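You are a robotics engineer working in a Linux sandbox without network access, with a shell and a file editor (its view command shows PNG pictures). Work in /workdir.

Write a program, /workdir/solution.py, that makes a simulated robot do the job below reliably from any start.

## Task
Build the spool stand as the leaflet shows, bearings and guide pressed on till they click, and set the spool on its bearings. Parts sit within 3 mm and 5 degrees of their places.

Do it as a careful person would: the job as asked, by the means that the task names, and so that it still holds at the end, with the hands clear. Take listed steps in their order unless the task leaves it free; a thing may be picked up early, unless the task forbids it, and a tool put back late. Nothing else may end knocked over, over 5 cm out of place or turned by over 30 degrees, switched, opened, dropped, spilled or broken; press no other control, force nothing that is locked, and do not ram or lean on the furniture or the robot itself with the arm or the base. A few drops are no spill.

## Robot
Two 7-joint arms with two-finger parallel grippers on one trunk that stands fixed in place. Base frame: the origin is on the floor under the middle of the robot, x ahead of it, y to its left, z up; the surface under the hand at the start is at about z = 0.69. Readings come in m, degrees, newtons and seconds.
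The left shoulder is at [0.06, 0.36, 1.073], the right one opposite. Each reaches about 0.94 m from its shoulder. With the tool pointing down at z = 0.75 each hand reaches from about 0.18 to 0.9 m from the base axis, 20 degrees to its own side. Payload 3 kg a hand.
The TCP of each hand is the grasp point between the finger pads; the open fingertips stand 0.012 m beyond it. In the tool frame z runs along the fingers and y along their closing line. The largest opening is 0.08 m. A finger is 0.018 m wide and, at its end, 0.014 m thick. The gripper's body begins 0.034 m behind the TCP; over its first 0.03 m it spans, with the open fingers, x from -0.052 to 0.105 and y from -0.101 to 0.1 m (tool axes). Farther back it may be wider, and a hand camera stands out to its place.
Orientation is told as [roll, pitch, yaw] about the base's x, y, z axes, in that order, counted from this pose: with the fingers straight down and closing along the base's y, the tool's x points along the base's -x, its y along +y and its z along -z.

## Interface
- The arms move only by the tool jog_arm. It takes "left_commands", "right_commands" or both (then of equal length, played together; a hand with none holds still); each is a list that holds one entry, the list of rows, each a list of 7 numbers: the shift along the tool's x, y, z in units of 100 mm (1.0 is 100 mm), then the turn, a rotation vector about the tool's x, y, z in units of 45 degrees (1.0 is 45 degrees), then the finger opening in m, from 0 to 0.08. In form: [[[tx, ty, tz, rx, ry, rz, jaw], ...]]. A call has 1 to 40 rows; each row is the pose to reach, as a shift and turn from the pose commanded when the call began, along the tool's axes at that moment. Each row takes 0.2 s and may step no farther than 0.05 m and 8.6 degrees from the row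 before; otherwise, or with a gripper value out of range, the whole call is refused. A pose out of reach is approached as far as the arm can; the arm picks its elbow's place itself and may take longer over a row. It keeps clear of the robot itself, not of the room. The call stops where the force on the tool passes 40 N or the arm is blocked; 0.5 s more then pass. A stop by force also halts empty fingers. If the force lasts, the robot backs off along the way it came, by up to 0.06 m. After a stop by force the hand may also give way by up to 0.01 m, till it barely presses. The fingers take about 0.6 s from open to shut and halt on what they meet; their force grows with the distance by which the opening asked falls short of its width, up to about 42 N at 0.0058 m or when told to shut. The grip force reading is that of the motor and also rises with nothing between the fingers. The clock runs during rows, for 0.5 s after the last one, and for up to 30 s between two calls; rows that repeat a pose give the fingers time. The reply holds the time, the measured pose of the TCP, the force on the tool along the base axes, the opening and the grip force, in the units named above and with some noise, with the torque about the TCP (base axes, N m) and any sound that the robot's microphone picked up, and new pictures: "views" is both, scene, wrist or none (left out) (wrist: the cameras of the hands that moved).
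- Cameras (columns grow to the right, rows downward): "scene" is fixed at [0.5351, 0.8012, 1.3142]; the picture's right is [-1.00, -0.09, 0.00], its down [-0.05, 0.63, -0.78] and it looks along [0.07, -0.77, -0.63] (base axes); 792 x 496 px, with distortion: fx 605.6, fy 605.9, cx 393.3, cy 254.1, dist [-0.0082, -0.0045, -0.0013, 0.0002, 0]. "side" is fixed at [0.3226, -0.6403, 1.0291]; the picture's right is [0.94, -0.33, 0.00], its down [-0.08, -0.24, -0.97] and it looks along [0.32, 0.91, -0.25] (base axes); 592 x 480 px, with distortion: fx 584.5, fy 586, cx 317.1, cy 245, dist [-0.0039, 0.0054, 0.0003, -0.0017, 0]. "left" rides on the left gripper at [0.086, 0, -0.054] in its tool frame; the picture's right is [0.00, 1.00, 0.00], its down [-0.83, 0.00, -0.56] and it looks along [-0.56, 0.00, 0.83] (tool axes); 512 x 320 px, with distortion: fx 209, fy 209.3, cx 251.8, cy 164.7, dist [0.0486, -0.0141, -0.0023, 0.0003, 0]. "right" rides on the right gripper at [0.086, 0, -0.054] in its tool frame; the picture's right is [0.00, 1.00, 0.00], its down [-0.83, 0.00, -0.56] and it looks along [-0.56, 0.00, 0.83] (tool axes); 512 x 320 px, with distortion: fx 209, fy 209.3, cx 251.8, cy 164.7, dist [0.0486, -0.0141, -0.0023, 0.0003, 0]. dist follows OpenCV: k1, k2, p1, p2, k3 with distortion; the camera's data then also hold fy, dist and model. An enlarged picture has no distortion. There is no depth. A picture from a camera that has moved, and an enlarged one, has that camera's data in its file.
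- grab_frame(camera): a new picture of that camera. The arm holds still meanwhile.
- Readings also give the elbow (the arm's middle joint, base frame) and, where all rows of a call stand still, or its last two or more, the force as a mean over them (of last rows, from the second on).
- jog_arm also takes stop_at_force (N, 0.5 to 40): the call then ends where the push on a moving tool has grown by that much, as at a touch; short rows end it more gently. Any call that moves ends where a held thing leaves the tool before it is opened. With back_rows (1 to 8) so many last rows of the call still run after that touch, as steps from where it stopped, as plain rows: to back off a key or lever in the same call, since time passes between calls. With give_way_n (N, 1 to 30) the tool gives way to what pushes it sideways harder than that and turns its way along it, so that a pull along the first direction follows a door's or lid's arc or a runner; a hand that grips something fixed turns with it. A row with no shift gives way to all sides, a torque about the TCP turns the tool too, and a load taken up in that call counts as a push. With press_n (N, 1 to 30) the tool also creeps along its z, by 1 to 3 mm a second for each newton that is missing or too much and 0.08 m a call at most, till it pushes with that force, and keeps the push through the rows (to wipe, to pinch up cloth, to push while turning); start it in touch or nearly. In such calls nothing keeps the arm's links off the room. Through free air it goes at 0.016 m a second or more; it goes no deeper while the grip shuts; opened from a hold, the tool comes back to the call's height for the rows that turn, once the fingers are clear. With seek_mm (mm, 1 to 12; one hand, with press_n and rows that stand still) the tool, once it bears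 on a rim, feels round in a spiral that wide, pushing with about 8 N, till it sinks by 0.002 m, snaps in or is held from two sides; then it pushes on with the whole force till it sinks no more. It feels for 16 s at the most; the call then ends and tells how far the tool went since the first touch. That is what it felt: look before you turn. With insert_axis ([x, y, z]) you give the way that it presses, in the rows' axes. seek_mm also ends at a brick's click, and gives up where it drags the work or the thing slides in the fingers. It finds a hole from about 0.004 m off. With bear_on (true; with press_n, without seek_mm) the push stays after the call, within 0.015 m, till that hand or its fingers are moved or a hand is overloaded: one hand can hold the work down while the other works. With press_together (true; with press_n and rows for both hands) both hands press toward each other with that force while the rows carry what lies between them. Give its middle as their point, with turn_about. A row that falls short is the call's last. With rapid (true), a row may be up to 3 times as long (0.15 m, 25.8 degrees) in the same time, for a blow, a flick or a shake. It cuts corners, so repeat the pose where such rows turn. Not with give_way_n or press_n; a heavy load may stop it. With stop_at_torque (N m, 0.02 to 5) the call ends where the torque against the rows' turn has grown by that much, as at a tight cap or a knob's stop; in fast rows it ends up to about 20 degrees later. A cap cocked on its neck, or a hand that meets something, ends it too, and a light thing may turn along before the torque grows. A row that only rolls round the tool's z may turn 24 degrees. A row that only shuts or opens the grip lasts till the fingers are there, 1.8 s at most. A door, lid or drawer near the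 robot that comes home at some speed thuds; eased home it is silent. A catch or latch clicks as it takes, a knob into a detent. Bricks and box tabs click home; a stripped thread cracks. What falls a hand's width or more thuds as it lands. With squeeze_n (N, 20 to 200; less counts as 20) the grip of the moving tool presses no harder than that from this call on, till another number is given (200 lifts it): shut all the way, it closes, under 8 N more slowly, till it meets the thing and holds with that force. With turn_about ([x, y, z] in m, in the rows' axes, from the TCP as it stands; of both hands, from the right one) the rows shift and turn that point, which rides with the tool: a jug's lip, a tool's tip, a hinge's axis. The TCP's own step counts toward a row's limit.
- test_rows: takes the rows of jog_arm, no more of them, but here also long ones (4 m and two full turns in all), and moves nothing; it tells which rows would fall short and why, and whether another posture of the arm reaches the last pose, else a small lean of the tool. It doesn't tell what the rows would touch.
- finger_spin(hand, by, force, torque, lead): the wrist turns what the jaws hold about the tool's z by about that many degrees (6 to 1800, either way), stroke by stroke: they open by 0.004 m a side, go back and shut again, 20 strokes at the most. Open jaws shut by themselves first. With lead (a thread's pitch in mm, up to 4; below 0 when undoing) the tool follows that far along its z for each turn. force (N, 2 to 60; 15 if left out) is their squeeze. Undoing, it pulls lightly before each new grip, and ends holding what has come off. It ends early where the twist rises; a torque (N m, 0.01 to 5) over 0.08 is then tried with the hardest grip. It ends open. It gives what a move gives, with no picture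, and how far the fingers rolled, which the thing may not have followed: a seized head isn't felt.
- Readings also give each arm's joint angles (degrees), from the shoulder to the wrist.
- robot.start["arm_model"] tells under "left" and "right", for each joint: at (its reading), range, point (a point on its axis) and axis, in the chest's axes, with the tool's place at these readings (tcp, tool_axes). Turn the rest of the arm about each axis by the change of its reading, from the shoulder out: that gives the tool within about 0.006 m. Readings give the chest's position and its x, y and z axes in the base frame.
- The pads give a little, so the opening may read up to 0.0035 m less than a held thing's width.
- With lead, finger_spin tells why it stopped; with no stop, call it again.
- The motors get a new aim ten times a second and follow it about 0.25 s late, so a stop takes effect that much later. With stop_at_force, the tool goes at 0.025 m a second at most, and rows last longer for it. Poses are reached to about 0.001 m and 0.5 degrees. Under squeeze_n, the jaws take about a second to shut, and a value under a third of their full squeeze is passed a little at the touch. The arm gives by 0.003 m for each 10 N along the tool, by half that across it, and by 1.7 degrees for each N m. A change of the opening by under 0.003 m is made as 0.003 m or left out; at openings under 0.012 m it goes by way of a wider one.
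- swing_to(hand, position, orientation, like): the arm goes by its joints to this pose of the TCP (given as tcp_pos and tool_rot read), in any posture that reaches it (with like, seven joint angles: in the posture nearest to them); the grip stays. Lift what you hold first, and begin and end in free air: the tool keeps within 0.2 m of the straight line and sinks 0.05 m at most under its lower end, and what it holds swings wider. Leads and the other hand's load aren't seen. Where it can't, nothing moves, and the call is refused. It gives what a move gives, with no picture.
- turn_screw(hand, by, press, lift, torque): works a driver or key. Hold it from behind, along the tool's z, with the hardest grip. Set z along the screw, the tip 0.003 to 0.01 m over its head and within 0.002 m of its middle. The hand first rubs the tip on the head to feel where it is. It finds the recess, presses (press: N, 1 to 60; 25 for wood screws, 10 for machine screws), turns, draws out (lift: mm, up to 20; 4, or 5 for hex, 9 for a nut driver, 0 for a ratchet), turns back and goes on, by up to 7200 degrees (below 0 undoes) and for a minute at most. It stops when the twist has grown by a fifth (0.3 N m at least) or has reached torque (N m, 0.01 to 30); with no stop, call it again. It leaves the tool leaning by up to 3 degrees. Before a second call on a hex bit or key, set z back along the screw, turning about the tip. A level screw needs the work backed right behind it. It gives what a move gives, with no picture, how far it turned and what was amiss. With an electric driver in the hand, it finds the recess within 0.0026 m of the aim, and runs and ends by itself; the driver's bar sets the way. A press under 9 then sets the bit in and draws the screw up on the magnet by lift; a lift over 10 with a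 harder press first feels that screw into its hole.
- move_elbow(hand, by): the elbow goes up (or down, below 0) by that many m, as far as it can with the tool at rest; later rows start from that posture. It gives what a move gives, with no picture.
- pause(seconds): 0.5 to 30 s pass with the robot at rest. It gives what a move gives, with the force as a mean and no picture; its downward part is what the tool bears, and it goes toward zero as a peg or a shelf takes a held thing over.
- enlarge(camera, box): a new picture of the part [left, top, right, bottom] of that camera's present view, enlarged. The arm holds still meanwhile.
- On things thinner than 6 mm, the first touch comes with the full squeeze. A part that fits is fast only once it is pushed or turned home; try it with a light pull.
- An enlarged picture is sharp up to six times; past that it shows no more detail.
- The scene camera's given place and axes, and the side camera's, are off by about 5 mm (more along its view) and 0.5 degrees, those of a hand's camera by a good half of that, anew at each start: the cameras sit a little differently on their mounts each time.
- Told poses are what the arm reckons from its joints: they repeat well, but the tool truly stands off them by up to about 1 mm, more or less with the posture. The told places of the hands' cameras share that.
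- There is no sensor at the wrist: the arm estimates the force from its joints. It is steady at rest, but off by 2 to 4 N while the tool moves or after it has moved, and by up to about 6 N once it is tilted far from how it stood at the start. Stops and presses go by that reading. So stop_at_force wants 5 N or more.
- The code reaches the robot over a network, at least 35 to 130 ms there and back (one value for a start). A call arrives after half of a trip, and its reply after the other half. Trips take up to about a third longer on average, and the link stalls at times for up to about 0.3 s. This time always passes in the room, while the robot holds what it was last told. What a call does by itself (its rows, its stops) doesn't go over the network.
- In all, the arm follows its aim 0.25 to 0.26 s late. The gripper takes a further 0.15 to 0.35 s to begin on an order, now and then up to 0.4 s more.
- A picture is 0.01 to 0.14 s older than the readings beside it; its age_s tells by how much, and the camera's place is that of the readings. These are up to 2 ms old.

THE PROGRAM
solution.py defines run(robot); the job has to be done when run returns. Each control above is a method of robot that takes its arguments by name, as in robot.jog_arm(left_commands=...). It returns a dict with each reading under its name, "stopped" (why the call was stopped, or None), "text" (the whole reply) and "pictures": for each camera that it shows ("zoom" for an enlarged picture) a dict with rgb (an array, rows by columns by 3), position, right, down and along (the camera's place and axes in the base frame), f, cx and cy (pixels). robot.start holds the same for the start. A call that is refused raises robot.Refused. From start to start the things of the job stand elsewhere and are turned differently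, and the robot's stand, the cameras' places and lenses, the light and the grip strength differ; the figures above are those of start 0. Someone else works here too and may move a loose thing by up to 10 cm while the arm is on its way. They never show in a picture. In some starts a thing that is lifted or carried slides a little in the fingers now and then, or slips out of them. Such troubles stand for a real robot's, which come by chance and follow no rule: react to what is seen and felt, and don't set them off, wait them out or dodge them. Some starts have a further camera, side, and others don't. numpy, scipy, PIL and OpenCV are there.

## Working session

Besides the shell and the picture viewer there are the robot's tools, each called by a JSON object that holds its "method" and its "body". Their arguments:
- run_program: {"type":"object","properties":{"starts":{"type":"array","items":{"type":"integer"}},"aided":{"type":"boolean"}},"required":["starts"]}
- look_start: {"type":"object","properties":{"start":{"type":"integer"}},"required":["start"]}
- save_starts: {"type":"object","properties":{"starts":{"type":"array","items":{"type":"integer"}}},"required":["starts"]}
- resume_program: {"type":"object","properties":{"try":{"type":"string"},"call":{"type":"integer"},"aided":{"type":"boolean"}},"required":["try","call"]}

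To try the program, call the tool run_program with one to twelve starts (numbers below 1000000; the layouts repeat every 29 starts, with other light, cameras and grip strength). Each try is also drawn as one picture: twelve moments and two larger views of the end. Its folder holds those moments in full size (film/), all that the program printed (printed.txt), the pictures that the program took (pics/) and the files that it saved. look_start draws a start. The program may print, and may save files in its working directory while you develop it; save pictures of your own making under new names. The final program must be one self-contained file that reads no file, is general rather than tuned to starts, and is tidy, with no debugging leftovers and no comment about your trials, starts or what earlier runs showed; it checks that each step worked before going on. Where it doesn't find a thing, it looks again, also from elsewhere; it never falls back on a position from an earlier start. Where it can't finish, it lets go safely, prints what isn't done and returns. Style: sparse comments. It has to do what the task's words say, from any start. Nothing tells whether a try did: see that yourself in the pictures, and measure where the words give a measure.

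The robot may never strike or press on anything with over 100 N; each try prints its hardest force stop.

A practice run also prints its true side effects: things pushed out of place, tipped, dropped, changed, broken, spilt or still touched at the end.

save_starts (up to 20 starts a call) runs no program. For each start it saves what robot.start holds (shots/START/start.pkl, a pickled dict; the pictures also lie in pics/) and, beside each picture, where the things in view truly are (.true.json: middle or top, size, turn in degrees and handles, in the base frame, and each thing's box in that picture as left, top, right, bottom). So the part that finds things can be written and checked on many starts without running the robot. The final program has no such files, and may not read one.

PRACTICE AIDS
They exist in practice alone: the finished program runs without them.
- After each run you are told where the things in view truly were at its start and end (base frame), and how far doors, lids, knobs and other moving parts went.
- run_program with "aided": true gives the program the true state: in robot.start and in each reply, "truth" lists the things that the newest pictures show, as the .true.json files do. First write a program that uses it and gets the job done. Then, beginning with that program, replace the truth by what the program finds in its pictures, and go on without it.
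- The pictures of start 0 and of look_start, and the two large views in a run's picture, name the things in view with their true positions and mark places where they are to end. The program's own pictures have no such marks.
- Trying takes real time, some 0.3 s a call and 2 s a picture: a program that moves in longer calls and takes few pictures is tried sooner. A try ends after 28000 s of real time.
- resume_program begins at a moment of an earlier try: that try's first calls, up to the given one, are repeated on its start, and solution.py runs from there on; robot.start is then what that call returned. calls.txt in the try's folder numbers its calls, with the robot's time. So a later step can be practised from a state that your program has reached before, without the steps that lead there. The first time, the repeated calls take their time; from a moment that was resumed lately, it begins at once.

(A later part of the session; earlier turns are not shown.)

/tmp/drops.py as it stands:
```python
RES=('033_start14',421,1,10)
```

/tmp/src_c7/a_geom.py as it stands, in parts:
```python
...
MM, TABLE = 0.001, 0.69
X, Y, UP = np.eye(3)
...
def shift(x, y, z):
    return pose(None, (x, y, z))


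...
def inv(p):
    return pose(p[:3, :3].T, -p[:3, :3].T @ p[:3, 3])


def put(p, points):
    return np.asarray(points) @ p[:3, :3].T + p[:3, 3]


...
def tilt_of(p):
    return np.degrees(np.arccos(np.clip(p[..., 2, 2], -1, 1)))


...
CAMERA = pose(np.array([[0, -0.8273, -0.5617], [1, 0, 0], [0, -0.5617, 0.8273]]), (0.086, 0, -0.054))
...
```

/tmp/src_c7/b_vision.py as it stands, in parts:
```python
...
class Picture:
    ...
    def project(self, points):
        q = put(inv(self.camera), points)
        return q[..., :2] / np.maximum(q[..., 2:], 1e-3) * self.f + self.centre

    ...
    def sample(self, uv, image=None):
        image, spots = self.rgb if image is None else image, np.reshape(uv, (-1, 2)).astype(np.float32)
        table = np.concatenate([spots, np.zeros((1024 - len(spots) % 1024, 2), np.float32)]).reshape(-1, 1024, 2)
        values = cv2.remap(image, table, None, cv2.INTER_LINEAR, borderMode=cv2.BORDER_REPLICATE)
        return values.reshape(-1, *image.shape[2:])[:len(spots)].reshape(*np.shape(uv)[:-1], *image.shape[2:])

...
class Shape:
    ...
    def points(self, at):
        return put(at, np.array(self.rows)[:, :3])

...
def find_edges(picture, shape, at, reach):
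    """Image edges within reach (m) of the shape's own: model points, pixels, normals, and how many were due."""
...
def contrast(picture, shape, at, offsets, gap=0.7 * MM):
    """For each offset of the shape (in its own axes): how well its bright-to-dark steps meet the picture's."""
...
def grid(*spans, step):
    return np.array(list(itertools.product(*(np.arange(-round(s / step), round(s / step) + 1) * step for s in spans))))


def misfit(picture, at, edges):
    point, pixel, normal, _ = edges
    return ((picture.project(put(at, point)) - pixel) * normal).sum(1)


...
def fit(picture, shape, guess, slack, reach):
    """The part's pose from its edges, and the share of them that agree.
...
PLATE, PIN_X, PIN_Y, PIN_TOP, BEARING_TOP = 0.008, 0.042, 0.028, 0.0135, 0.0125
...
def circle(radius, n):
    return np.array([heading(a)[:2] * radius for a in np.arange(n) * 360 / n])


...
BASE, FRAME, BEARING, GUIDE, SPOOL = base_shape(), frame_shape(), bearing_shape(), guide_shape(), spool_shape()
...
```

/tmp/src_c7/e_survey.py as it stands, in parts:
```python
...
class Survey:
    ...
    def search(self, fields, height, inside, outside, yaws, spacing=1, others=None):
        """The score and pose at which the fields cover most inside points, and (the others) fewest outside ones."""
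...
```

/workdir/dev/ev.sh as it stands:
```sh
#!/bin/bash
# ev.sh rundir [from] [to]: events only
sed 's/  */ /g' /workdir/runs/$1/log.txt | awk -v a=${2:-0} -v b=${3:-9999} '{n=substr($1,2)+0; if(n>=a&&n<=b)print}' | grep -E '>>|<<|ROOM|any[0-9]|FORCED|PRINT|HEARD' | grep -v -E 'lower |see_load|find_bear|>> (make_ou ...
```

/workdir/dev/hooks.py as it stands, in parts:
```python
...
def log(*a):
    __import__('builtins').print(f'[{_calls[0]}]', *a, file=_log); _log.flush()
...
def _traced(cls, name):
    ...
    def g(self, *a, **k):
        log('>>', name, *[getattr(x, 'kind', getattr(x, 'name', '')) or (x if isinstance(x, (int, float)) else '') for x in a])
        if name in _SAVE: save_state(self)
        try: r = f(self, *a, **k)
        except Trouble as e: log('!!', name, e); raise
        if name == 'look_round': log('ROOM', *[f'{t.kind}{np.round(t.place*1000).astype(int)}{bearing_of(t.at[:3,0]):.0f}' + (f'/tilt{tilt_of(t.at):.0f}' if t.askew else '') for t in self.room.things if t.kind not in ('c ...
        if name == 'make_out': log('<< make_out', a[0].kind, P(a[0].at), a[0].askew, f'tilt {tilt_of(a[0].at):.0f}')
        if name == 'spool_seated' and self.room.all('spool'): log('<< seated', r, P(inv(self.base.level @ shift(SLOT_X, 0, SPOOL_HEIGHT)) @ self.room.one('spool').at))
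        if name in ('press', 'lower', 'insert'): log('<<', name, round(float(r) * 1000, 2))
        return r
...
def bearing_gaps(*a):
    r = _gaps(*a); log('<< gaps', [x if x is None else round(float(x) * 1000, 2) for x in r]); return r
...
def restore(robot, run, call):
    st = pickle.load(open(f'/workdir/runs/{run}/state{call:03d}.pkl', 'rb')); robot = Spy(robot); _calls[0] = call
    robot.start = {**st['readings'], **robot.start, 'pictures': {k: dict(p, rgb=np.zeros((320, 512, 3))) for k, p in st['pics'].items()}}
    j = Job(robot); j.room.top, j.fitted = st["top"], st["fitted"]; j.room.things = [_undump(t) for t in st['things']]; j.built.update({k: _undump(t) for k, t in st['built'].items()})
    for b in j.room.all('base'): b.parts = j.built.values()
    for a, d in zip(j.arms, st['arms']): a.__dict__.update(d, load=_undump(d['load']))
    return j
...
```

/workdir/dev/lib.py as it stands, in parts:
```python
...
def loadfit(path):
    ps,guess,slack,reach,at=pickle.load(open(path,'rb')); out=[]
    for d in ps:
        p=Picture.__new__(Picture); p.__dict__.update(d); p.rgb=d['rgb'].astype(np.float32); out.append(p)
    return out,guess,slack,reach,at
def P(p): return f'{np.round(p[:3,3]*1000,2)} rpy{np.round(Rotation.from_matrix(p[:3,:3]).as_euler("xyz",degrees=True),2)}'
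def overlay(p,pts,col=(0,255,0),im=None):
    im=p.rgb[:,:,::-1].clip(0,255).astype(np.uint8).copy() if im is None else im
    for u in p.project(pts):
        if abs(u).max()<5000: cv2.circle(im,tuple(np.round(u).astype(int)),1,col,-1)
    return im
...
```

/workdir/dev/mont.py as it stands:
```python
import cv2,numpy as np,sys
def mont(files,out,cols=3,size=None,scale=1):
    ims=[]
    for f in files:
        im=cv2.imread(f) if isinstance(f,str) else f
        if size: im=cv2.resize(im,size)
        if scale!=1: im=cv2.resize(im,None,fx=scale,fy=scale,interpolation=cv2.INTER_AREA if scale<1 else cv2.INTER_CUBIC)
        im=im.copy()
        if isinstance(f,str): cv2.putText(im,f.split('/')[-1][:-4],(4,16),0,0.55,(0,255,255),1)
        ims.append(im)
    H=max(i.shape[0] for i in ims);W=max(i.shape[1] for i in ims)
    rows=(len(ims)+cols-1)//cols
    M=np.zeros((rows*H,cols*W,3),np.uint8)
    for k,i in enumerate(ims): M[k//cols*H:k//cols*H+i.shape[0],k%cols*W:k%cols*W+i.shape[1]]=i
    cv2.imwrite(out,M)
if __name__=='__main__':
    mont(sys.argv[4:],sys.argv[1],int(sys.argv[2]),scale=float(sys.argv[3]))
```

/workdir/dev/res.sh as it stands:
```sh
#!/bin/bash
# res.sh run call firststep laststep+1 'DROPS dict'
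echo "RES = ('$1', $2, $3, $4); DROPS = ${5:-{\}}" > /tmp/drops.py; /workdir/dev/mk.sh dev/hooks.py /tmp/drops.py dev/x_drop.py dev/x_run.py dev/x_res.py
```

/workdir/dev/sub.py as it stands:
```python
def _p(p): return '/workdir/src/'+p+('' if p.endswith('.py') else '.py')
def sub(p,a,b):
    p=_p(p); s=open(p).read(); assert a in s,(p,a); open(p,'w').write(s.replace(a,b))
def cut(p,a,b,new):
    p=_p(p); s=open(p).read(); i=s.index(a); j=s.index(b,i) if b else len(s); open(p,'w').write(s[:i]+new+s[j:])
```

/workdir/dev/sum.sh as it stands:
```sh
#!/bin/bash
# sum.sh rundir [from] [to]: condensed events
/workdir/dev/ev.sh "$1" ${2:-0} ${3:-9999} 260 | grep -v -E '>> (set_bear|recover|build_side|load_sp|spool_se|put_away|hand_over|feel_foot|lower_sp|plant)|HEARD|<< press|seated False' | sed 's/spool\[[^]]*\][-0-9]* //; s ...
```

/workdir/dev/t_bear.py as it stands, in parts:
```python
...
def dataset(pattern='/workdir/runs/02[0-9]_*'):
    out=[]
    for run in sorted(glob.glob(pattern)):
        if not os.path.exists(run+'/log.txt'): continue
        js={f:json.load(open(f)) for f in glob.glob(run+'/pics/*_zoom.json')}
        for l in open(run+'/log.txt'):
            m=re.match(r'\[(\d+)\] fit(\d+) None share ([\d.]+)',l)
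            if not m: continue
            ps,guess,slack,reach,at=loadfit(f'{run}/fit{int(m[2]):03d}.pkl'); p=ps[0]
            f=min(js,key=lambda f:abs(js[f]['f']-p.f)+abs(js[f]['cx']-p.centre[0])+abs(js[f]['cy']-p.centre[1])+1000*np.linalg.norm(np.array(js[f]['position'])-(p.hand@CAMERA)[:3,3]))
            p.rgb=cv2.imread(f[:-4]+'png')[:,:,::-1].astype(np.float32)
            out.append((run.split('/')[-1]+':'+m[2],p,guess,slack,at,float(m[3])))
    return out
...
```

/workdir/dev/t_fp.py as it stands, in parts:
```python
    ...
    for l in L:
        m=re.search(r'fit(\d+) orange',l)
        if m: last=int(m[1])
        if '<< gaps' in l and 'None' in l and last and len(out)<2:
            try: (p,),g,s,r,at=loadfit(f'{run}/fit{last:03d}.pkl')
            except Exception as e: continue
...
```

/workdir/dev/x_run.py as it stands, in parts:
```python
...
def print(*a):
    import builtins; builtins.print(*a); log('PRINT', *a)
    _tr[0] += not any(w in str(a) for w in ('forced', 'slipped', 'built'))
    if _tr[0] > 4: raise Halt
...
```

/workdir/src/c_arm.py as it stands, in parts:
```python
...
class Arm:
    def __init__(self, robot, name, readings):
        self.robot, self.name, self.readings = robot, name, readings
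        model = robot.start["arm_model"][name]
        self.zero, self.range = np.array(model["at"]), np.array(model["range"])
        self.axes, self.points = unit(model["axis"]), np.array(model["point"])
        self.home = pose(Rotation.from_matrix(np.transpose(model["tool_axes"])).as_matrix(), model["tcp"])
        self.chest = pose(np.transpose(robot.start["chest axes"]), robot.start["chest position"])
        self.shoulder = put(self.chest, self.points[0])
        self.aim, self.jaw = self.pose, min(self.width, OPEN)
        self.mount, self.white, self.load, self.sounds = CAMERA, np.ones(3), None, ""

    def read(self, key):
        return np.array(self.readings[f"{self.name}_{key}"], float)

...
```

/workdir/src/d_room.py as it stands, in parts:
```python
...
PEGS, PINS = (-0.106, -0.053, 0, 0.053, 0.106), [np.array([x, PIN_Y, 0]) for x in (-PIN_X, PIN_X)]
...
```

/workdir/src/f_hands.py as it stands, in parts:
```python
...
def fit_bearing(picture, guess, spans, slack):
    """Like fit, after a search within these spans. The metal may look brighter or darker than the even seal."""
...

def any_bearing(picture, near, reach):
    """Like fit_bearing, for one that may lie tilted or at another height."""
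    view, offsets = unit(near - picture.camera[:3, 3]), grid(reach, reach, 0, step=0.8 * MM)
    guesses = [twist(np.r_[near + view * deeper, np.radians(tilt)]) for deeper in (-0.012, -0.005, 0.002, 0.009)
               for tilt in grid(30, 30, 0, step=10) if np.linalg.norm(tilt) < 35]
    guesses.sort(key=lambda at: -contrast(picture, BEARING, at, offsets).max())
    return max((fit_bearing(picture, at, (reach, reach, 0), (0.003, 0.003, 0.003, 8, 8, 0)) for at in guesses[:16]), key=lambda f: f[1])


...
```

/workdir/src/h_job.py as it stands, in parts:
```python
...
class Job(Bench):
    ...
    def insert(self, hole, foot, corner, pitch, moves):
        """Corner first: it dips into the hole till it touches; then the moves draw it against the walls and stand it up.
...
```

View /tmp/a.png

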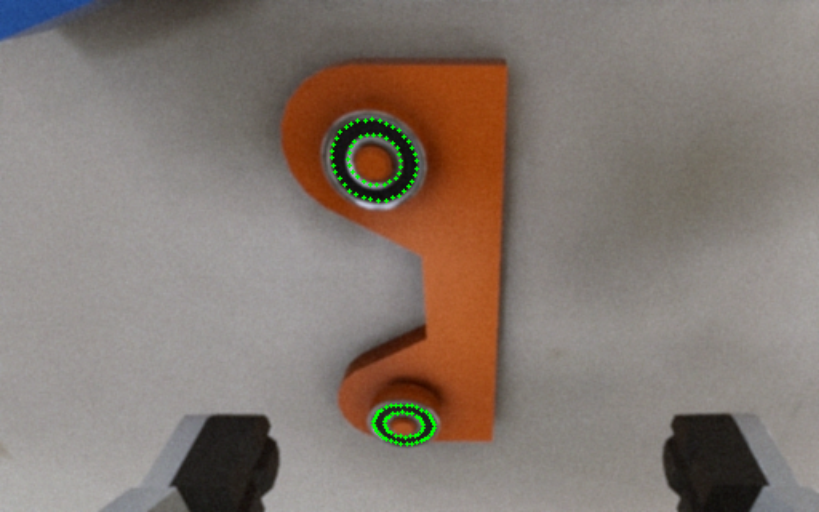

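```bash
cd /workdir/dev; ./ev.sh 033_start15 60 200 170 | head -60; grep -n 'fit5[0-3] ' ../runs/033_start15/log.txt | cut -c1-200; cat > /tmp/v2.py <<'E'
import sys; sys.path.insert(0,'/workdir/dev')
from lib import *
(p,),g,s,r,at=loadfit('/workdir/runs/033_start15/fit052.pkl')
print(P(inv(at)@p.camera), P(at))
im=overlay(p,BEARING.points(at@shift(*PINS[1]+UP*BEARING_TOP))[::2])
a=overlay(p,np.zeros((0,3)))
cv2.imwrite('/tmp/a.png',np.hstack([cv2.resize(i[50:150,180:290],None,fx=5,fy=5,interpolation=cv2.INTER_CUBIC) for i in (a,im)]))
E
python3 /tmp/v2.py
```

```text
[70] ROOM spool[ 812 -254 766]-19 base[739 247 706]-162 frame[675 564 694]-75 frame[702 382 694]-90 guide[ 650 -229 694]-96
[72] << gaps [None, None]
[72] >> pick left bearing 0.04 
[80] >> set_bearing frame 
   HEARD  snap | stopped in row 31 (left hand): touch
[93] << press 0.3
[93] >> pick left bearing 0.04 
[101] >> set_bearing frame 
   HEARD  snap | stopped in row 31 (left hand): touch
[114] << press -0.1
[118] << gaps [-0.71, None]
[118] >> pick left bearing 0.04 
[125] >> set_bearing frame 
[127] FORCED DROP bearing [677.7 255.2 733.3] rpy[-179.9 0.3 -112.5]
[127] PRINT the first frame: forced drop of the bearing
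[127] >> recover False
[153] any69 frame share 1.00 5.3s
[153] << make_out frame [675.89 563.28 693.95] rpy[ -0.44 0.43 -74.68] False tilt 1
[155] any70 frame share 1.00 3.8s
[155] << make_out frame [709.53 378.22 694.25] rpy[ -0.69 0.07 -90.29] False tilt 1
[155] ROOM spool[ 799 -276 766]-43 base[740 247 706]-162 frame[676 563 694]-75 frame[710 378 694]-90 guide[ 650 -229 694]-95 bearing[663 228 713]0
[155] >> build_side 1
[155] >> move_aside frame
[155] >> pick left frame 0.036 
[164] >> put_away left
[171] << gaps [None, None]
[171] >> pick left bearing 0.04 
[178] >> set_bearing frame 
   HEARD  snap | stopped in row 31 (left hand): touch
[191] << press 0.2
[191] >> pick left bearing 0.04 
[195] >> pick left bearing 0.04 
[197] >> pick left bearing 0.04 
[199] >> pick left bearing 0.04 
185:[104] fit50 None share 0.68 [733.64 339.49 725.58] rpy[ -0.07   0.03 164.73] moved [-0.01 -1.42 -1.05] [-0.06  0.    0.  ]
186:[105] fit51 orange share 0.90 [706.83 379.76 694.34] rpy[ -0.05   0.27 -90.06] moved [1.03 2.46 0.34] [-0.05  0.27 -0.11]
209:[118] fit52 orange share 0.87 [709.43 378.05 694.17] rpy[  0.02   0.29 -90.25] moved [1.71 2.61 0.17] [ 0.02  0.29 -0.19]
210:[118] fit53 None share 0.92 [737.74 420.6  706.19] rpy[  0.02   0.29 -90.25] moved [-0.13  0.13 -0.11] [0. 0. 0.]
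[ 81.77   6.39 113.84] rpy[145.7    0.17 -89.71] [709.43 378.05 694.17] rpy[  0.02   0.29 -90.25]
```

View /tmp/a.png

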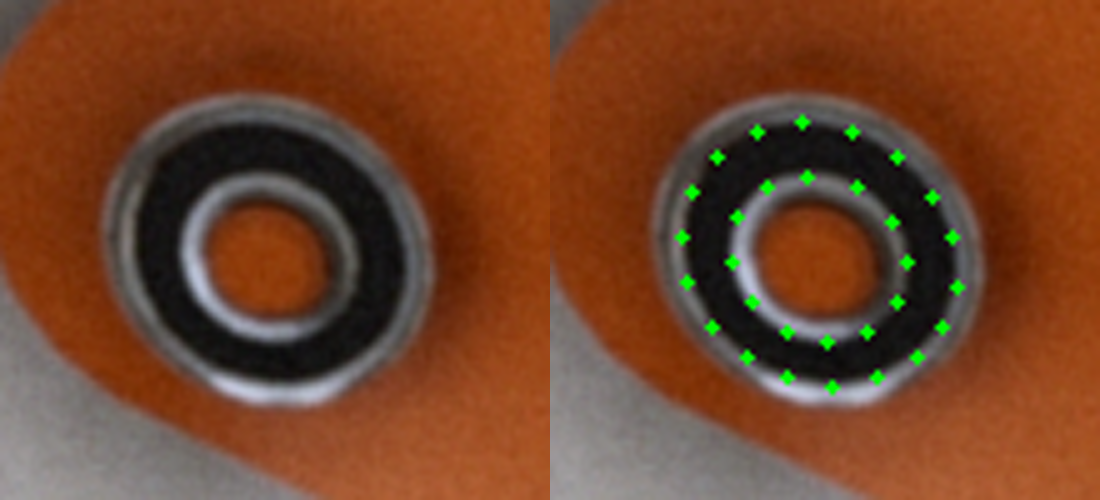

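```bash
cd /workdir/dev; sed -n 209,214p ../runs/033_start15/log.txt | cut -c1-200; cat > /tmp/v2.py <<'E'
import sys; sys.path.insert(0,'/workdir/dev')
from lib import *
(p,),g,s,r,at=loadfit('/workdir/runs/033_start15/fit052.pkl')
seat=at@shift(*PINS[1]+UP*BEARING_TOP)
guess=seat@shift(0,0,0.003); offsets=grid(0.001,0.001,0.005,step=0.6*MM)
sc=contrast(p,BEARING,guess,offsets); print(sc.max(), offsets[sc.argmax()]*1000, offsets[sc>sc.max()-0.04].mean(0)*1000)
b,sh=fit_bearing(p,guess,(0.001,0.001,0.005),(0.0003,0.0003,0.002,0,0,0)); print(sh,P(inv(seat)@b))
b,sh=fit_bearing(p,seat,(0.001,0.001,0),(0.0003,0.0003,0.002,0,0,0)); print(sh,P(inv(seat)@b))
b,sh=fit_bearing(p,seat,(0.002,0.002,0),(0.001,0.001,0.002,0,0,0)); print(sh,P(inv(seat)@b))
plain=copy.copy(p); light = np.log(cv2.GaussianBlur(p.rgb.mean(-1), None, 0.7) + 6)
seal = np.median(p.sample(p.project(put(b, circle(0.0076, 24) @ [X, Y])), light))
plain.rgb=np.dstack([20 + 200 * abs(light - seal).clip(0, 0.9)] * 3)
e=find_edges(plain,BEARING,b,0.0004); print(len(e[0]),e[3],misfit(plain,b,e))
a=cv2.resize(overlay(plain,np.zeros((0,3)))[50:150,180:290],None,fx=6,fy=6,interpolation=cv2.INTER_CUBIC)
for u in e[1]: cv2.circle(a,tuple(np.round((u-(180,50)+.5)*6).astype(int)),2,(0,0,255),-1)
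for u in p.project(BEARING.points(b)): cv2.circle(a,tuple(np.round((u-(180,50)+.5)*6).astype(int)),2,(0,255,0),-1)
cv2.imwrite('/tmp/a.png',a)
E
python3 /tmp/v2.py
```

```text
[118] fit52 orange share 0.87 [709.43 378.05 694.17] rpy[  0.02   0.29 -90.25] moved [1.71 2.61 0.17] [ 0.02  0.29 -0.19]
[118] fit53 None share 0.92 [737.74 420.6  706.19] rpy[  0.02   0.29 -90.25] moved [-0.13  0.13 -0.11] [0. 0. 0.]
[118] fit54 None share 0.50 [737.17 335.83 705.05] rpy[  0.02   0.29 -90.25] moved [-0.19  0.07 -1.47] [0. 0. 0.]
[118] << gaps [-0.71, None]
[118] >> fetch_bearing
[118] >> pick left bearing  0.04 
1.0 [ 0.   0.  -3.6] [ 0.23 -0.14 -2.95]
0.5 [ 0.05 -0.07 -1.42] rpy[0. 0. 0.]
0.55 [ 0.04 -0.02 -1.48] rpy[0. 0. 0.]
0.6 [-1.27  0.84 -4.25] rpy[0. 0. 0.]
51 60 [-1.33 -1.33 -1.61 -1.54 -1.75 -1.68 -1.46 -1.59 -1.63 -1.66 -1.53 -1.3  -1.44 -1.31 -1.35 -0.58 -0.3  -0.04  0.25  0.77  0.33 -0.43 -0.52 -0.6  -0.41 -0.35 -0.33  0.07
  0.12  0.09  0.18 -0.1  -0.06  0.08 -0.05 -0.33 -0.46 -0.42 -0.05  0.01 -0.12 -0.03  0.07 -0.29 -0.32 -0.27 -0.54 -0.65 -0.62 -0.62 -0.65]
```

View /tmp/a.png

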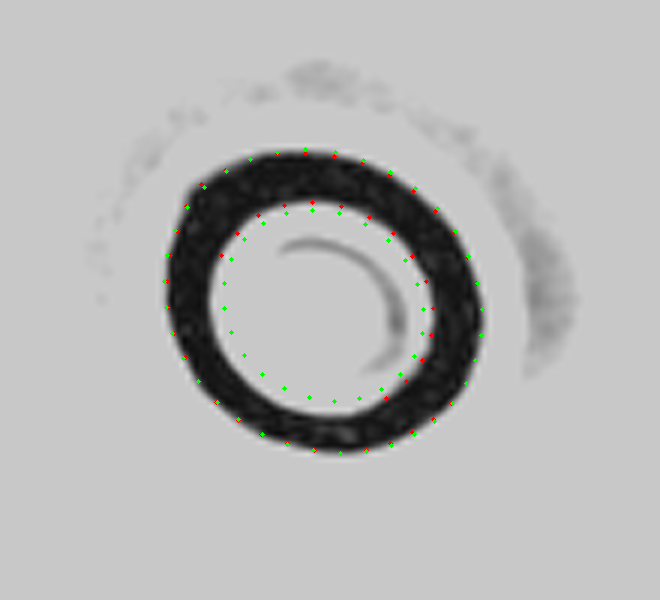

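```bash
cd /workdir/dev; cat > t_gap.py <<'E'
from lib import *
import re
def variant(picture,guess,spans,slack,mode):
    offsets = grid(*spans, step=0.6 * MM)
    score = contrast(picture, BEARING, guess, offsets)
    if score.max() < 0.4: return guess, 0.0
    at, plain = guess @ shift(*offsets[score > score.max() - 0.04].mean(0)), copy.copy(picture)
    I=cv2.GaussianBlur(picture.rgb.mean(-1), None, 0.7); plain.hidden=0*picture.hidden
    seal=np.median(picture.sample(picture.project(put(at, circle(0.0076, 24) @ [X, Y])), I))
    def use(im): plain.rgb=np.dstack([im]*3).astype(np.float32); return plain
    old=20+200*abs(np.log((I+6)/(seal+6))).clip(0,0.9)
    if mode=='old': return fit(use(old),BEARING,at,slack,0.0015)
    if mode=='lin': return fit(use(20+3*abs(I-seal)),BEARING,at,slack,0.0015)
    if mode=='two':
        at,sh=fit(use(old),BEARING,at,slack,0.0015); return fit(use(20+3*abs(I-seal)),BEARING,at,slack,0.0006)
    if mode=='lin8': return fit(use(20+3*abs(I-seal)),BEARING,at,slack,0.0008)
    if mode=='clip': return fit(use(20+3*abs(I-seal).clip(0,70)),BEARING,at,slack,0.0015)
modes=['old','lin','lin8','two','clip']; R=[]
for run in sorted(glob.glob('/workdir/runs/0[23]*_start*')):
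    if not os.path.exists(run+'/log.txt'): continue
    last=None
    for l in open(run+'/log.txt'):
        m=re.search(r'fit(\d+) orange',l)
        if m: last=int(m[1])
        if re.search(r'any\d+ frame',l): last=None
        if '<< gaps' in l and last:
            try: (p,),g,s,r,at=loadfit(f'{run}/fit{last:03d}.pkl')
            except Exception as e: continue
            p.hidden*=0
            for pin in PINS:
                seat=at@shift(*pin+UP*BEARING_TOP); res=[variant(p,seat@shift(0,0,0.003),(0.001,0.001,0.005),(0.0003,0.0003,0.002,0,0,0),m) for m in modes]
                if res[0][1]>0:
                    R.append([(sh,(inv(seat)@b)[2,3]*1000) for b,sh in res])
                    if min(x[0] for x in R[-1])<0.75 or max(abs(x[1]) for x in R[-1])>1.1: print(run[-11:],last,np.array(R[-1]).ravel())
R=np.array(R); print(len(R)); print(modes); print('share min',R[...,0].min(0),'mean',R[...,0].mean(0)); print('gap mean',R[...,1].mean(0),'sd',R[...,1].std(0))
E
timeout 550 python3 t_gap.py
```

```text
/028_start7 70 [ 0.8  -1.35  0.72 -1.42  0.72 -1.42  0.72 -1.43  0.72 -1.41]
032_start10 127 [ 0.5  -1.31  0.88 -0.96  0.88 -0.96  0.88 -1.13  0.93 -1.03]
032_start10 165 [ 0.82 -1.38  1.   -0.69  1.   -0.69  1.   -0.98  1.   -0.96]
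032_start10 174 [ 0.88 -1.51  0.98 -0.08  0.98 -0.08  0.98 -0.51  0.92 -0.94]
032_start10 188 [ 0.85 -1.36  1.    0.11  1.    0.11  1.   -0.35  0.92 -0.7 ]
032_start10 193 [ 0.85 -1.31  1.   -0.01  1.   -0.01  1.   -0.39  0.9  -0.85]
032_start11 110 [ 0.77 -1.18  1.    0.57  1.    0.58  1.    0.23  0.93  0.05]
032_start11 194 [ 0.68 -1.55  1.   -0.7   1.   -0.7   1.   -0.98  0.97 -0.87]
032_start12 109 [ 0.68 -1.66  1.   -0.31  1.   -0.31  1.   -0.74  0.92 -1.06]
032_start12 160 [ 0.87 -1.17  1.   -0.07  1.   -0.07  1.   -0.46  0.98 -0.61]
033_start13 100 [0.43 4.37 0.43 3.88 0.43 3.88 0.43 3.79 0.47 4.01]
033_start15 52 [ 0.5  -1.42  1.   -0.42  1.   -0.42  1.   -0.61  0.87 -1.17]
033_start15 92 [ 0.85 -1.83  0.98  0.25  0.98  0.25  0.95 -0.25  0.85 -0.81]
033_start15 107 [ 0.82 -1.85  0.98  0.38  0.98  0.38  1.   -0.05  0.85 -0.95]
033_start15 124 [ 0.85 -2.01  1.    0.26  1.    0.26  1.   -0.21  0.88 -1.01]
033_start15 141 [ 0.82 -2.07  0.97  0.12  0.97  0.12  0.95 -0.47  0.88 -0.99]
49
['old', 'lin', 'lin8', 'two', 'clip']
share min [0.43 0.43 0.43 0.43 0.47] mean [0.89 0.91 0.91 0.91 0.92]
gap mean [-0.74 -0.17 -0.17 -0.39 -0.44] sd [0.91 0.73 0.73 0.71 0.75]
```

```bash
cd /workdir/dev; ls ../runs/033_start13/pics | head -12 | tr '\n' ' '; grep -n 'None share' ../runs/033_start13/log.txt | head -4 | cut -c1-100; cat > t_gap2.py <<'E'
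exec(open('t_gap.py').read().split("modes=")[0])
modes=['old','lin','clip']; R={0:[],1:[]}; ims=[]
for run in sorted(glob.glob('/workdir/runs/0[23]*_start*')):
    if not os.path.exists(run+'/log.txt'): continue
    cams={}
    for f in glob.glob(run+'/pics/*zoom*.json'):
        j=json.load(open(f)); cams[f]=j
    for l in open(run+'/log.txt'):
        m=re.search(r'fit(\d+) None',l)
        if not m: continue
        try: (p,),g,s,r,at=loadfit(f'{run}/fit{int(m[1]):03d}.pkl')
        except Exception as e: continue
        kind={4:0}.get(s[3],1 if s[0]==0.002 else None)
        if kind is None: continue
        c=[(np.linalg.norm(np.array(j['position'])-put(p.hand,CAMERA[:3,3]))+abs(j['cx']-p.centre[0])+abs(j['cy']-p.centre[1]),f) for f,j in cams.items()]
        if not c or min(c)[0]>0.01: continue
        p.rgb=np.array(Image.open(min(c)[1][:-5]+'.png').convert('RGB')).astype(np.float32)
        res=[variant(p,g,(0,0,0),s,mo) for mo in modes]
        R[kind].append([(sh,np.linalg.norm(b[:3,3]-res[0][0][:3,3])*1000) for b,sh in res])
        if min(x[0] for x in R[kind][-1])<0.66:
            print(kind,run[-11:],m[1],np.array(R[kind][-1]).ravel()); 
            im=overlay(p,BEARING.points(res[1][0])); ims.append(cv2.resize(im,(320,200)))
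for k in R:
    r=np.array(R[k]); print(k,len(r),'share min',r[...,0].min(0),'mean',r[...,0].mean(0),'moved',r[...,1].mean(0))
ims=ims[:16]+[ims[0]*0]*(-len(ims[:16])%4); cv2.imwrite('/tmp/a.png',np.vstack([np.hstack(ims[i:i+4]) for i in range(0,len(ims),4)]))
E
timeout 550 python3 t_gap2.py
```

```text
000_left.json 000_left.png 000_right.json 000_right.png 000_scene.json 000_scene.png 000_side.json 000_side.png 003_zoom.json 003_zoom.png 006_zoom.json 006_zoom.png 104:[60] fit31 None share 0.88 [620.49 -29.67 709.  ] rpy[  0.   0. -86.] moved [-0.09 -0.1   0.  ] 
162:[97] fit48 None share 0.90 [638.29 -20.12 701.  ] rpy[0. 0. 0.] moved [ 0.07 -0.01  0.  ] [0. 0.
220:[134] fit65 None share 0.92 [775.12 218.05 713.  ] rpy[0. 0. 0.] moved [0.1  0.05 0.  ] [0. 0. 0
230:[140] fit66 None share 0.83 [673.54 432.5  726.55] rpy[  0.16  -0.16 150.44] moved [-0.08  0.55 
1 /025_start2 58 [0.93 0.   0.65 0.06 0.8  0.03]
0 /026_start0 49 [0.65 0.   0.92 0.84 0.92 0.66]
0 /026_start1 73 [0.7  0.   0.63 2.37 0.72 1.06]
0 /026_start1 76 [0.63 0.   0.9  0.75 0.87 0.33]
1 /027_start3 45 [1.   0.   0.65 0.08 1.   0.02]
1 /027_start3 48 [1.   0.   0.57 0.13 0.98 0.03]
1 /027_start4 48 [0.92 0.   0.65 0.1  0.92 0.  ]
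0 /027_start6 61 [0.63 0.   0.6  0.87 0.62 0.91]
1 /027_start7 45 [0.9  0.   0.65 0.07 0.88 0.  ]
1 /027_start7 93 [0.93 0.   0.65 0.07 0.85 0.01]
0 /027_start7 94 [0.68 0.   0.52 0.92 0.62 1.16]
0 /027_start7 96 [0.75 0.   0.63 0.07 0.7  0.08]
0 /027_start7 98 [0.75 0.   0.65 0.14 0.7  0.13]
0 /027_start7 100 [0.75 0.   0.65 0.1  0.7  0.12]
1 /027_start8 31 [0.58 0.   0.93 0.2  0.92 0.24]
0 /027_start8 39 [0.62 0.   0.82 0.76 0.82 0.53]
0 /027_start8 55 [0.7  0.   0.65 0.77 0.7  0.76]
1 /028_start6 47 [0.98 0.   0.62 0.05 1.   0.03]
1 /028_start6 131 [0.17 0.   0.33 0.58 0.2  0.1 ]
1 /028_start6 132 [0.33 0.   0.4  3.12 0.35 2.61]
0 /028_start7 68 [0.65 0.   0.53 0.38 0.57 0.32]
0 032_start10 118 [0.58 0.   0.88 1.   0.85 0.37]
0 032_start10 120 [0.57 0.   0.9  0.86 0.83 0.36]
0 032_start10 122 [0.57 0.   0.88 0.97 0.85 0.41]
1 032_start11 89 [0.85 0.   0.53 0.53 0.92 0.07]
0 032_start11 90 [0.82 0.   0.45 0.5  0.83 0.54]
1 032_start11 92 [0.87 0.   0.5  0.11 0.95 0.03]
0 032_start11 189 [0.55 0.   0.75 0.38 0.78 0.13]
0 032_start11 192 [0.77 0.   0.62 1.47 0.7  1.7 ]
0 032_start12 104 [0.62 0.   0.92 0.42 0.9  0.1 ]
0 032_start12 107 [0.68 0.   0.6  0.07 0.75 0.5 ]
1 033_start13 102 [0.92 0.   0.65 0.08 0.88 0.  ]
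0 033_start13 139 [0.8  0.   0.52 2.34 0.53 2.08]
1 033_start14 85 [0.28 0.   0.33 0.9  0.32 0.95]
1 033_start14 179 [0.22 0.   0.33 0.4  0.33 0.39]
0 033_start14 181 [0.73 0.   0.65 1.04 0.7  0.81]
1 033_start14 183 [0.25 0.   0.3  0.15 0.32 0.11]
0 96 share min [0.55 0.45 0.53] mean [0.75 0.8  0.82] moved [0.   0.74 0.5 ]
1 100 share min [0.17 0.3  0.2 ] mean [0.88 0.8  0.88] moved [0.   0.11 0.07]
```

```bash
cd /workdir/dev; python3 - <<'E'
s=open('t_gap.py').read()
s=s.replace("    if mode=='lin8'","    if mode=='best': return max((fit(use(20+600*(abs(I-seal)/c).clip(0,1)),BEARING,at,slack,0.0015) for c in (200,70,25)),key=lambda f:f[1])\n    if isinstance(mode,int): return fit(use(20+600*(abs(I-seal)/mode).clip(0,1)),BEARING,at,slack,0.0015)\n    if mode=='lin8'").replace("modes=['old','lin','lin8','two','clip']","modes=['old',200,70,25,'best']").replace("if min(x[0] for x in R[-1])<0.75 or max(abs(x[1]) for x in R[-1])>1.1","if R[-1][-1][0]<0.85 or abs(R[-1][-1][1])>0.9")
open('t_gap.py','w').write(s)
s=open('t_gap2.py').read().replace("modes=['old','lin','clip']","modes=['old',200,70,25,'best']").replace("if min(x[0] for x in R[kind][-1])<0.66","if R[kind][-1][-1][0]<0.7").replace("res[1][0]","res[-1][0]")
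open('t_gap2.py','w').write(s)
E
(timeout 550 python3 t_gap.py > /tmp/o1 &  timeout 550 python3 t_gap2.py > /tmp/o2; wait); cat /tmp/o1 /tmp/o2
```

```text
/028_start7 70 [ 0.8  -1.35  0.72 -1.42  0.72 -1.41  0.97 -1.17  0.97 -1.17]
/028_start7 70 [ 1.   -0.99  0.97 -0.46  1.   -1.01  1.   -0.98  1.   -1.01]
032_start10 127 [ 0.5  -1.31  0.88 -0.96  0.93 -1.03  0.67 -1.38  0.93 -1.03]
033_start13 100 [0.43 4.37 0.43 3.88 0.47 4.01 0.43 4.33 0.47 4.01]
49
['old', 200, 70, 25, 'best']
share min [0.43 0.43 0.47 0.43 0.47] mean [0.89 0.91 0.92 0.78 0.96]
gap mean [-0.74 -0.17 -0.44 -0.82 -0.23] sd [0.91 0.73 0.75 0.97 0.74]
0 /027_start7 94 [0.68 0.   0.52 0.92 0.62 1.71 0.67 0.91 0.67 0.91]
1 /028_start6 131 [0.17 0.   0.33 0.58 0.22 0.09 0.22 0.08 0.33 0.58]
1 /028_start6 132 [0.33 0.   0.4  3.12 0.35 0.58 0.32 0.85 0.4  3.12]
0 032_start11 192 [0.77 0.   0.62 1.47 0.68 1.79 0.67 0.39 0.68 1.79]
1 033_start14 85 [0.28 0.   0.33 0.9  0.37 0.86 0.32 0.21 0.37 0.86]
1 033_start14 179 [0.22 0.   0.33 0.4  0.4  0.39 0.42 0.23 0.42 0.23]
1 033_start14 183 [0.25 0.   0.3  0.15 0.35 0.44 0.25 0.49 0.35 0.44]
0 96 share min [0.55 0.45 0.57 0.62 0.67] mean [0.75 0.8  0.83 0.77 0.85] moved [0.   0.74 0.52 0.2  0.62]
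1 100 share min [0.17 0.3  0.22 0.22 0.33] mean [0.88 0.8  0.88 0.85 0.91] moved [0.   0.11 0.05 0.04 0.08]
```

View /tmp/a.png

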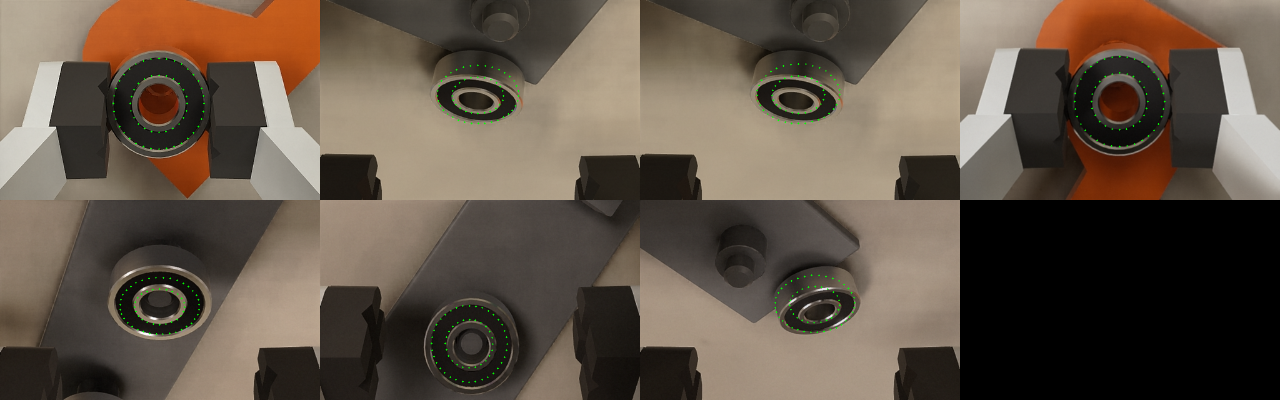

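```bash
cd /workdir/dev; cat > e1.py <<'E'
from sub import *
cut('f_hands', '''    light = np.log(cv2.GaussianBlur''', '''def any_bearing''', '''    light, plain.hidden, fits = cv2.GaussianBlur(picture.rgb.mean(-1), None, 0.7), 0 * picture.hidden, []
    seal = np.median(picture.sample(picture.project(put(at, circle(0.0076, 24) @ [X, Y])), light))
    for full in (200, 70, 25):
        plain.rgb = np.dstack([20 + 600 * (abs(light - seal) / full).clip(0, 1)] * 3)
        fits.append(fit(plain, BEARING, at, slack, 0.0015))
    return max(fits, key=lambda f: f[1])


''')
sub('f_hands', '''    return max((fit_bearing(picture, at, (reach, reach, 0), (0.003, 0.003, 0.003, 8, 8, 0)) for at in guesses[:16]), key=lambda f: f[1])
''', '''    fits = [fit_bearing(picture, at, (reach, reach, 0), (0.003, 0.003, 0.003, 8, 8, 0)) for at in guesses[:6]]
    return max(fits, key=lambda f: f[1] - 0.002 * tilt_of(f[0]))
''')
sub('hooks_dummy' if 0 else 'f_hands', 'def any_bearing', 'def any_bearing')
E
python3 e1.py; cat >> hooks.py <<'E'
def _once(name):
    f = globals()[name]
    def g(picture, *a):
        global fit
        if fit is _fit: return f(picture, *a)
        keep, fit = fit, _fit
        try: at, share = f(picture, *a)
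        finally: fit = keep
        _n[0] += 1; log(f'fit{_n[0]}', name, f'share {share:.2f}', P(at), f'tilt {tilt_of(at):.0f}')
        im = picture.rgb[:, :, ::-1].clip(0, 255).astype(np.uint8).copy()
        for u in picture.project(BEARING.points(at)):
            if abs(u).max() < 5000: cv2.circle(im, tuple(np.round(u).astype(int)), 1, (0, 255, 0), -1)
        cv2.putText(im, f'{share:.2f}', (440, 15), 0, 0.5, (0, 255, 255)); cv2.imwrite(f'fit{_n[0]:03d}_0.jpg', im)
        pickle.dump(([dict(vars(picture), rgb=picture.rgb.clip(0,255).astype(np.uint8))], a, None, None, at), open(f'fit{_n[0]:03d}.pkl', 'wb'))
        return at, share
    globals()[name] = g
_once('fit_bearing'); _once('any_bearing')
E
sed -i "s/        if name == 'look_round': log/        if name in ('look_round',): log/" hooks.py
sed -i 's/j = Job(robot); j.room.top/j = Job(robot); j.troubled = True; j.room.top/' hooks.py
cat > /tmp/v.py <<'E'
import sys; sys.path.insert(0,'/workdir/dev')
from lib import *
ims=[]
for f in ('033_start15/fit052','033_start13/fit100'):
  (p,),g,s,r,at=loadfit(f'/workdir/runs/{f}.pkl'); im=None
  for pin in PINS:
    b,sh=any_bearing(p,put(at,pin+UP*0.016),0.012); print(sh,P(inv(at)@b),tilt_of(b)); im=overlay(p,BEARING.points(b),im=im)
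  print(bearing_gaps(p,at)); ims.append(im)
cv2.imwrite('/tmp/a.png',np.hstack(ims))
E
time python3 /tmp/v.py; cd ..; dev/res.sh 033_start14 549 2 3 "{'guide': (2, 40, 1.0)}"
```

```text
0.9 [-42.09  27.99  12.21] rpy[-1.09 -0.05 90.25] 0.8053411932607341
1.0 [41.84 28.18 11.58] rpy[ 1.45  1.67 90.27] 2.402259922647181
[np.float64(-0.0006895842648336759), np.float64(-0.0004154025706490927)]
1.0 [-37.11  29.34  17.  ] rpy[34.91 11.99 93.95] 36.5432615370875
0.0 [44.15 27.22 20.45] rpy[  0.09 -19.91  89.78] 20.00000000000001
[None, None]
real	0m10.332s
user	0m9.545s
sys	0m1.011s
```

View /tmp/a.png

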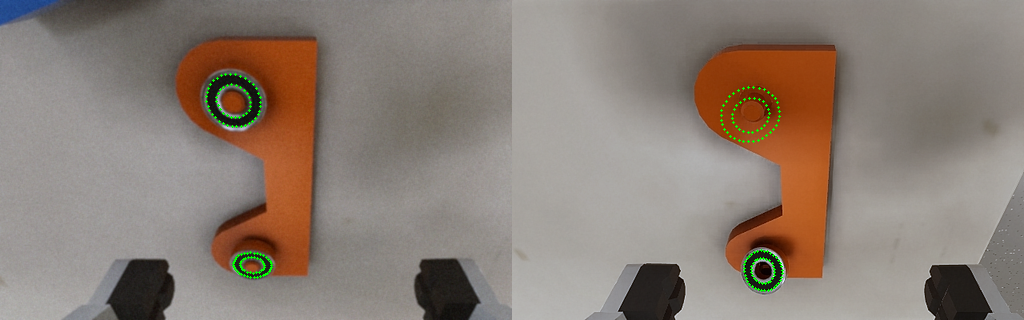

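{"method": "resume_program", "body": {"try": "033_start14", "call": 549, "aided": true}}

```text
start 14: the program ran to its end; ended at 1496 s after 119 calls; force stops 0; side effects: none; picture: runs/036_start14/film.png
truly, at the start (base frame, m): stand base middle [0.743, -0.065, 0.698], turned -143.0 degrees; side frame middle [0.575, 0.138, 0.699], turned -79.0 degrees; side frame middle [0.809, 0.136, 0.699], turned -127.0 degrees; sample spool middle [0.776, -0.228, 0.766], turned -16.0 degrees; ball bearing middle [0.592, -0.001, 0.705], turned -95.0 degrees; ball bearing middle [0.588, -0.053, 0.705], turned -95.0 degrees; ball bearing middle [0.584, -0.106, 0.705], turned -95.0 degrees; ball bearing middle [0.58, -0.159, 0.705], turned -95.0 degrees; filament guide middle [0.575, -0.212, 0.733], turned -95.0 degrees; peg board middle [0.584, -0.106, 0.699], turned -95.0 degrees; spool cradle middle [0.776, -0.228, 0.698], turned -16.0 degrees
truly, at the end (base frame, m): stand base middle [0.717, 0.173, 0.698], turned -133.0 degrees; side frame middle [0.743, 0.165, 0.721], turned -133.0 degrees; side frame middle [0.711, 0.201, 0.726], turned 47.0 degrees; sample spool middle [0.776, -0.228, 0.766], turned -16.0 degrees; ball bearing middle [0.742, 0.228, 0.733], turned 47.0 degrees; ball bearing middle [0.832, 0.191, 0.693], turned -49.0 degrees; ball bearing middle [0.711, 0.137, 0.724], turned 47.0 degrees; ball bearing middle [0.685, 0.167, 0.725], turned 47.0 degrees; filament guide middle [0.652, 0.049, 0.698], turned 63.0 degrees; peg board middle [0.58, -0.107, 0.699], turned -93.0 degrees; spool cradle middle [0.776, -0.228, 0.698], turned -16.0 degrees; leaflet middle [1.003, 0.013, 0.823], turned -93.0 degrees
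the guide: forced drop of the guide
the guide: the guide is not where it was
the guide: forced drop of the guide
the guide: the left hand has no room there
the guide: the left hand has no room there
the guide: the left hand has no room there
the guide: the left hand has no room there
```

```bash
cd /workdir; dev/sum.sh 036_start14 | head -60; ls runs/036_start14/any*
```

```text
[549] >> pick left guide 0.034 
[558] FORCED DROP guide [678.5 -12.3 772.3] [-178.2 -0.4 82.9]
[558] PRINT the guide: forced drop of the guide
[573] ROOM base[715 173 706]-133 guide[675 -30 694]-93
[573] >> pick left guide 0.034 
[576] PRINT the guide: the guide is not where it was
[593] any19 guide share 0.85 4.2s
[593] << make_out guide [677.2 -30.02 688.16] [ 0.12 -0.29 153.39] False tilt 0
[593] ROOM base[716 173 706]-133 guide[677 -30 688]153
[593] >> pick left guide 0.034 
[601] FORCED DROP guide [678.8 62. 772.2] [179.9 0. 175.1]
[601] PRINT the guide: forced drop of the guide
[616] any29 guide share 0.83 2.6s
[616] << make_out guide [686.63 32.09 692.72] [ 84.67 0.62 -116.74] True tilt 85
[616] ROOM base[715 173 706]-133 guide[687 32 693]-117/tilt85
[616] >> move_aside guide
[616] >> pick left guide 0.036 
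[616] PRINT the guide: the left hand has no room there
[632] any38 guide share 0.92 3.7s
[632] << make_out guide [682.8 33.96 698.33] [ 79.77 -1.92 -116.4 ] True tilt 80
[632] ROOM base[716 173 706]-133 guide[683 34 698]-116/tilt80
[632] >> move_aside guide
[632] >> pick left guide 0.036 
[636] PRINT the guide: the left hand has no room there
[652] any48 guide share 0.81 2.9s
[652] << make_out guide [686.09 32.49 693.64] [ 83.86 0.99 -116.65] True tilt 84
[652] ROOM base[715 173 706]-133 guide[686 32 694]-117/tilt84
[652] >> move_aside guide
[652] >> pick left guide 0.036 
[652] PRINT the guide: the left hand has no room there
[668] any57 guide share 0.93 2.8s
[668] << make_out guide [686.35 32.22 693.21] [-84.33 -1.27 63.33] True tilt 84
[668] ROOM base[716 173 706]-133 guide[686 32 693]63/tilt84
[668] >> move_aside guide
[668] >> pick left guide 0.036 
[668] PRINT the guide: the left hand has no room there
runs/036_start14/any019.jpg
runs/036_start14/any019.pkl
runs/036_start14/any029.jpg
runs/036_start14/any029.pkl
runs/036_start14/any038.jpg
runs/036_start14/any038.pkl
runs/036_start14/any048.jpg
runs/036_start14/any048.pkl
runs/036_start14/any057.jpg
runs/036_start14/any057.pkl
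```

```bash
cd /workdir; R=runs/036_start14; sed 's/  */ /g' $R/log.txt | awk '{n=substr($1,2)+0; if(n>=632&&n<=637)print}' | cut -c1-200 | head -20; python3 dev/mont.py /tmp/a.png 3 0.8 $R/any019.jpg $R/any029.jpg $R/any038.jpg $R/any048.jpg $R/any057.jpg $R/fit039_0.jpg
```

```text
[632] any38 guide share 0.92 3.7s
[632] << make_out guide [682.8 33.96 698.33] rpy[ 79.77 -1.92 -116.4 ] True tilt 80
[632] ROOM spool[ 775 -226 766]-15 base[716 173 706]-133 guide[683 34 698]-116/tilt80
[632] >> plant_guide
[632] >> move_aside guide
[632] >> pick left guide 0.036 
[633] jog l t=1403.4 [631.9 59.7 860. ] [ 0.1 0.1 -30. ] F [ 0.3 0.2 -0.4] w 0.08 q [ 7 105 1] 
[634] jog l t=1411.6 [626.4 62.1 765.7] [ 10.9 26.3 174.9] F [-0.2 -1.7 -0.6] w 0.0363 q [ -7 110 -91] 
[635] jog l t=1413.7 [625.4 63.3 753.1] [ -0.2 31.8 153.4] F [ 0.2 -0.8 -0.3] w 0.0363 q [ -35 110 -104] 
[636] fit39 teal share 0.91 [686.99 32.57 696.57] rpy[ 86.6 0.12 -116.6 ] moved [-0.67 -0.93 -4.61] [ 6.82 0.04 -2.04]
[636] !! pick the left hand has no room there
[636] !! move_aside the left hand has no room there
[636] !! plant_guide the left hand has no room there
[636] PRINT the guide: the left hand has no room there
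[636] >> recover False
[637] jog l t=1415.4 [625.4 63.2 753.1] [ -0.2 31.8 153.4] F [ 0.2 -0.7 -0.3] w 0.0484 q [ -35 110 -104] 
```

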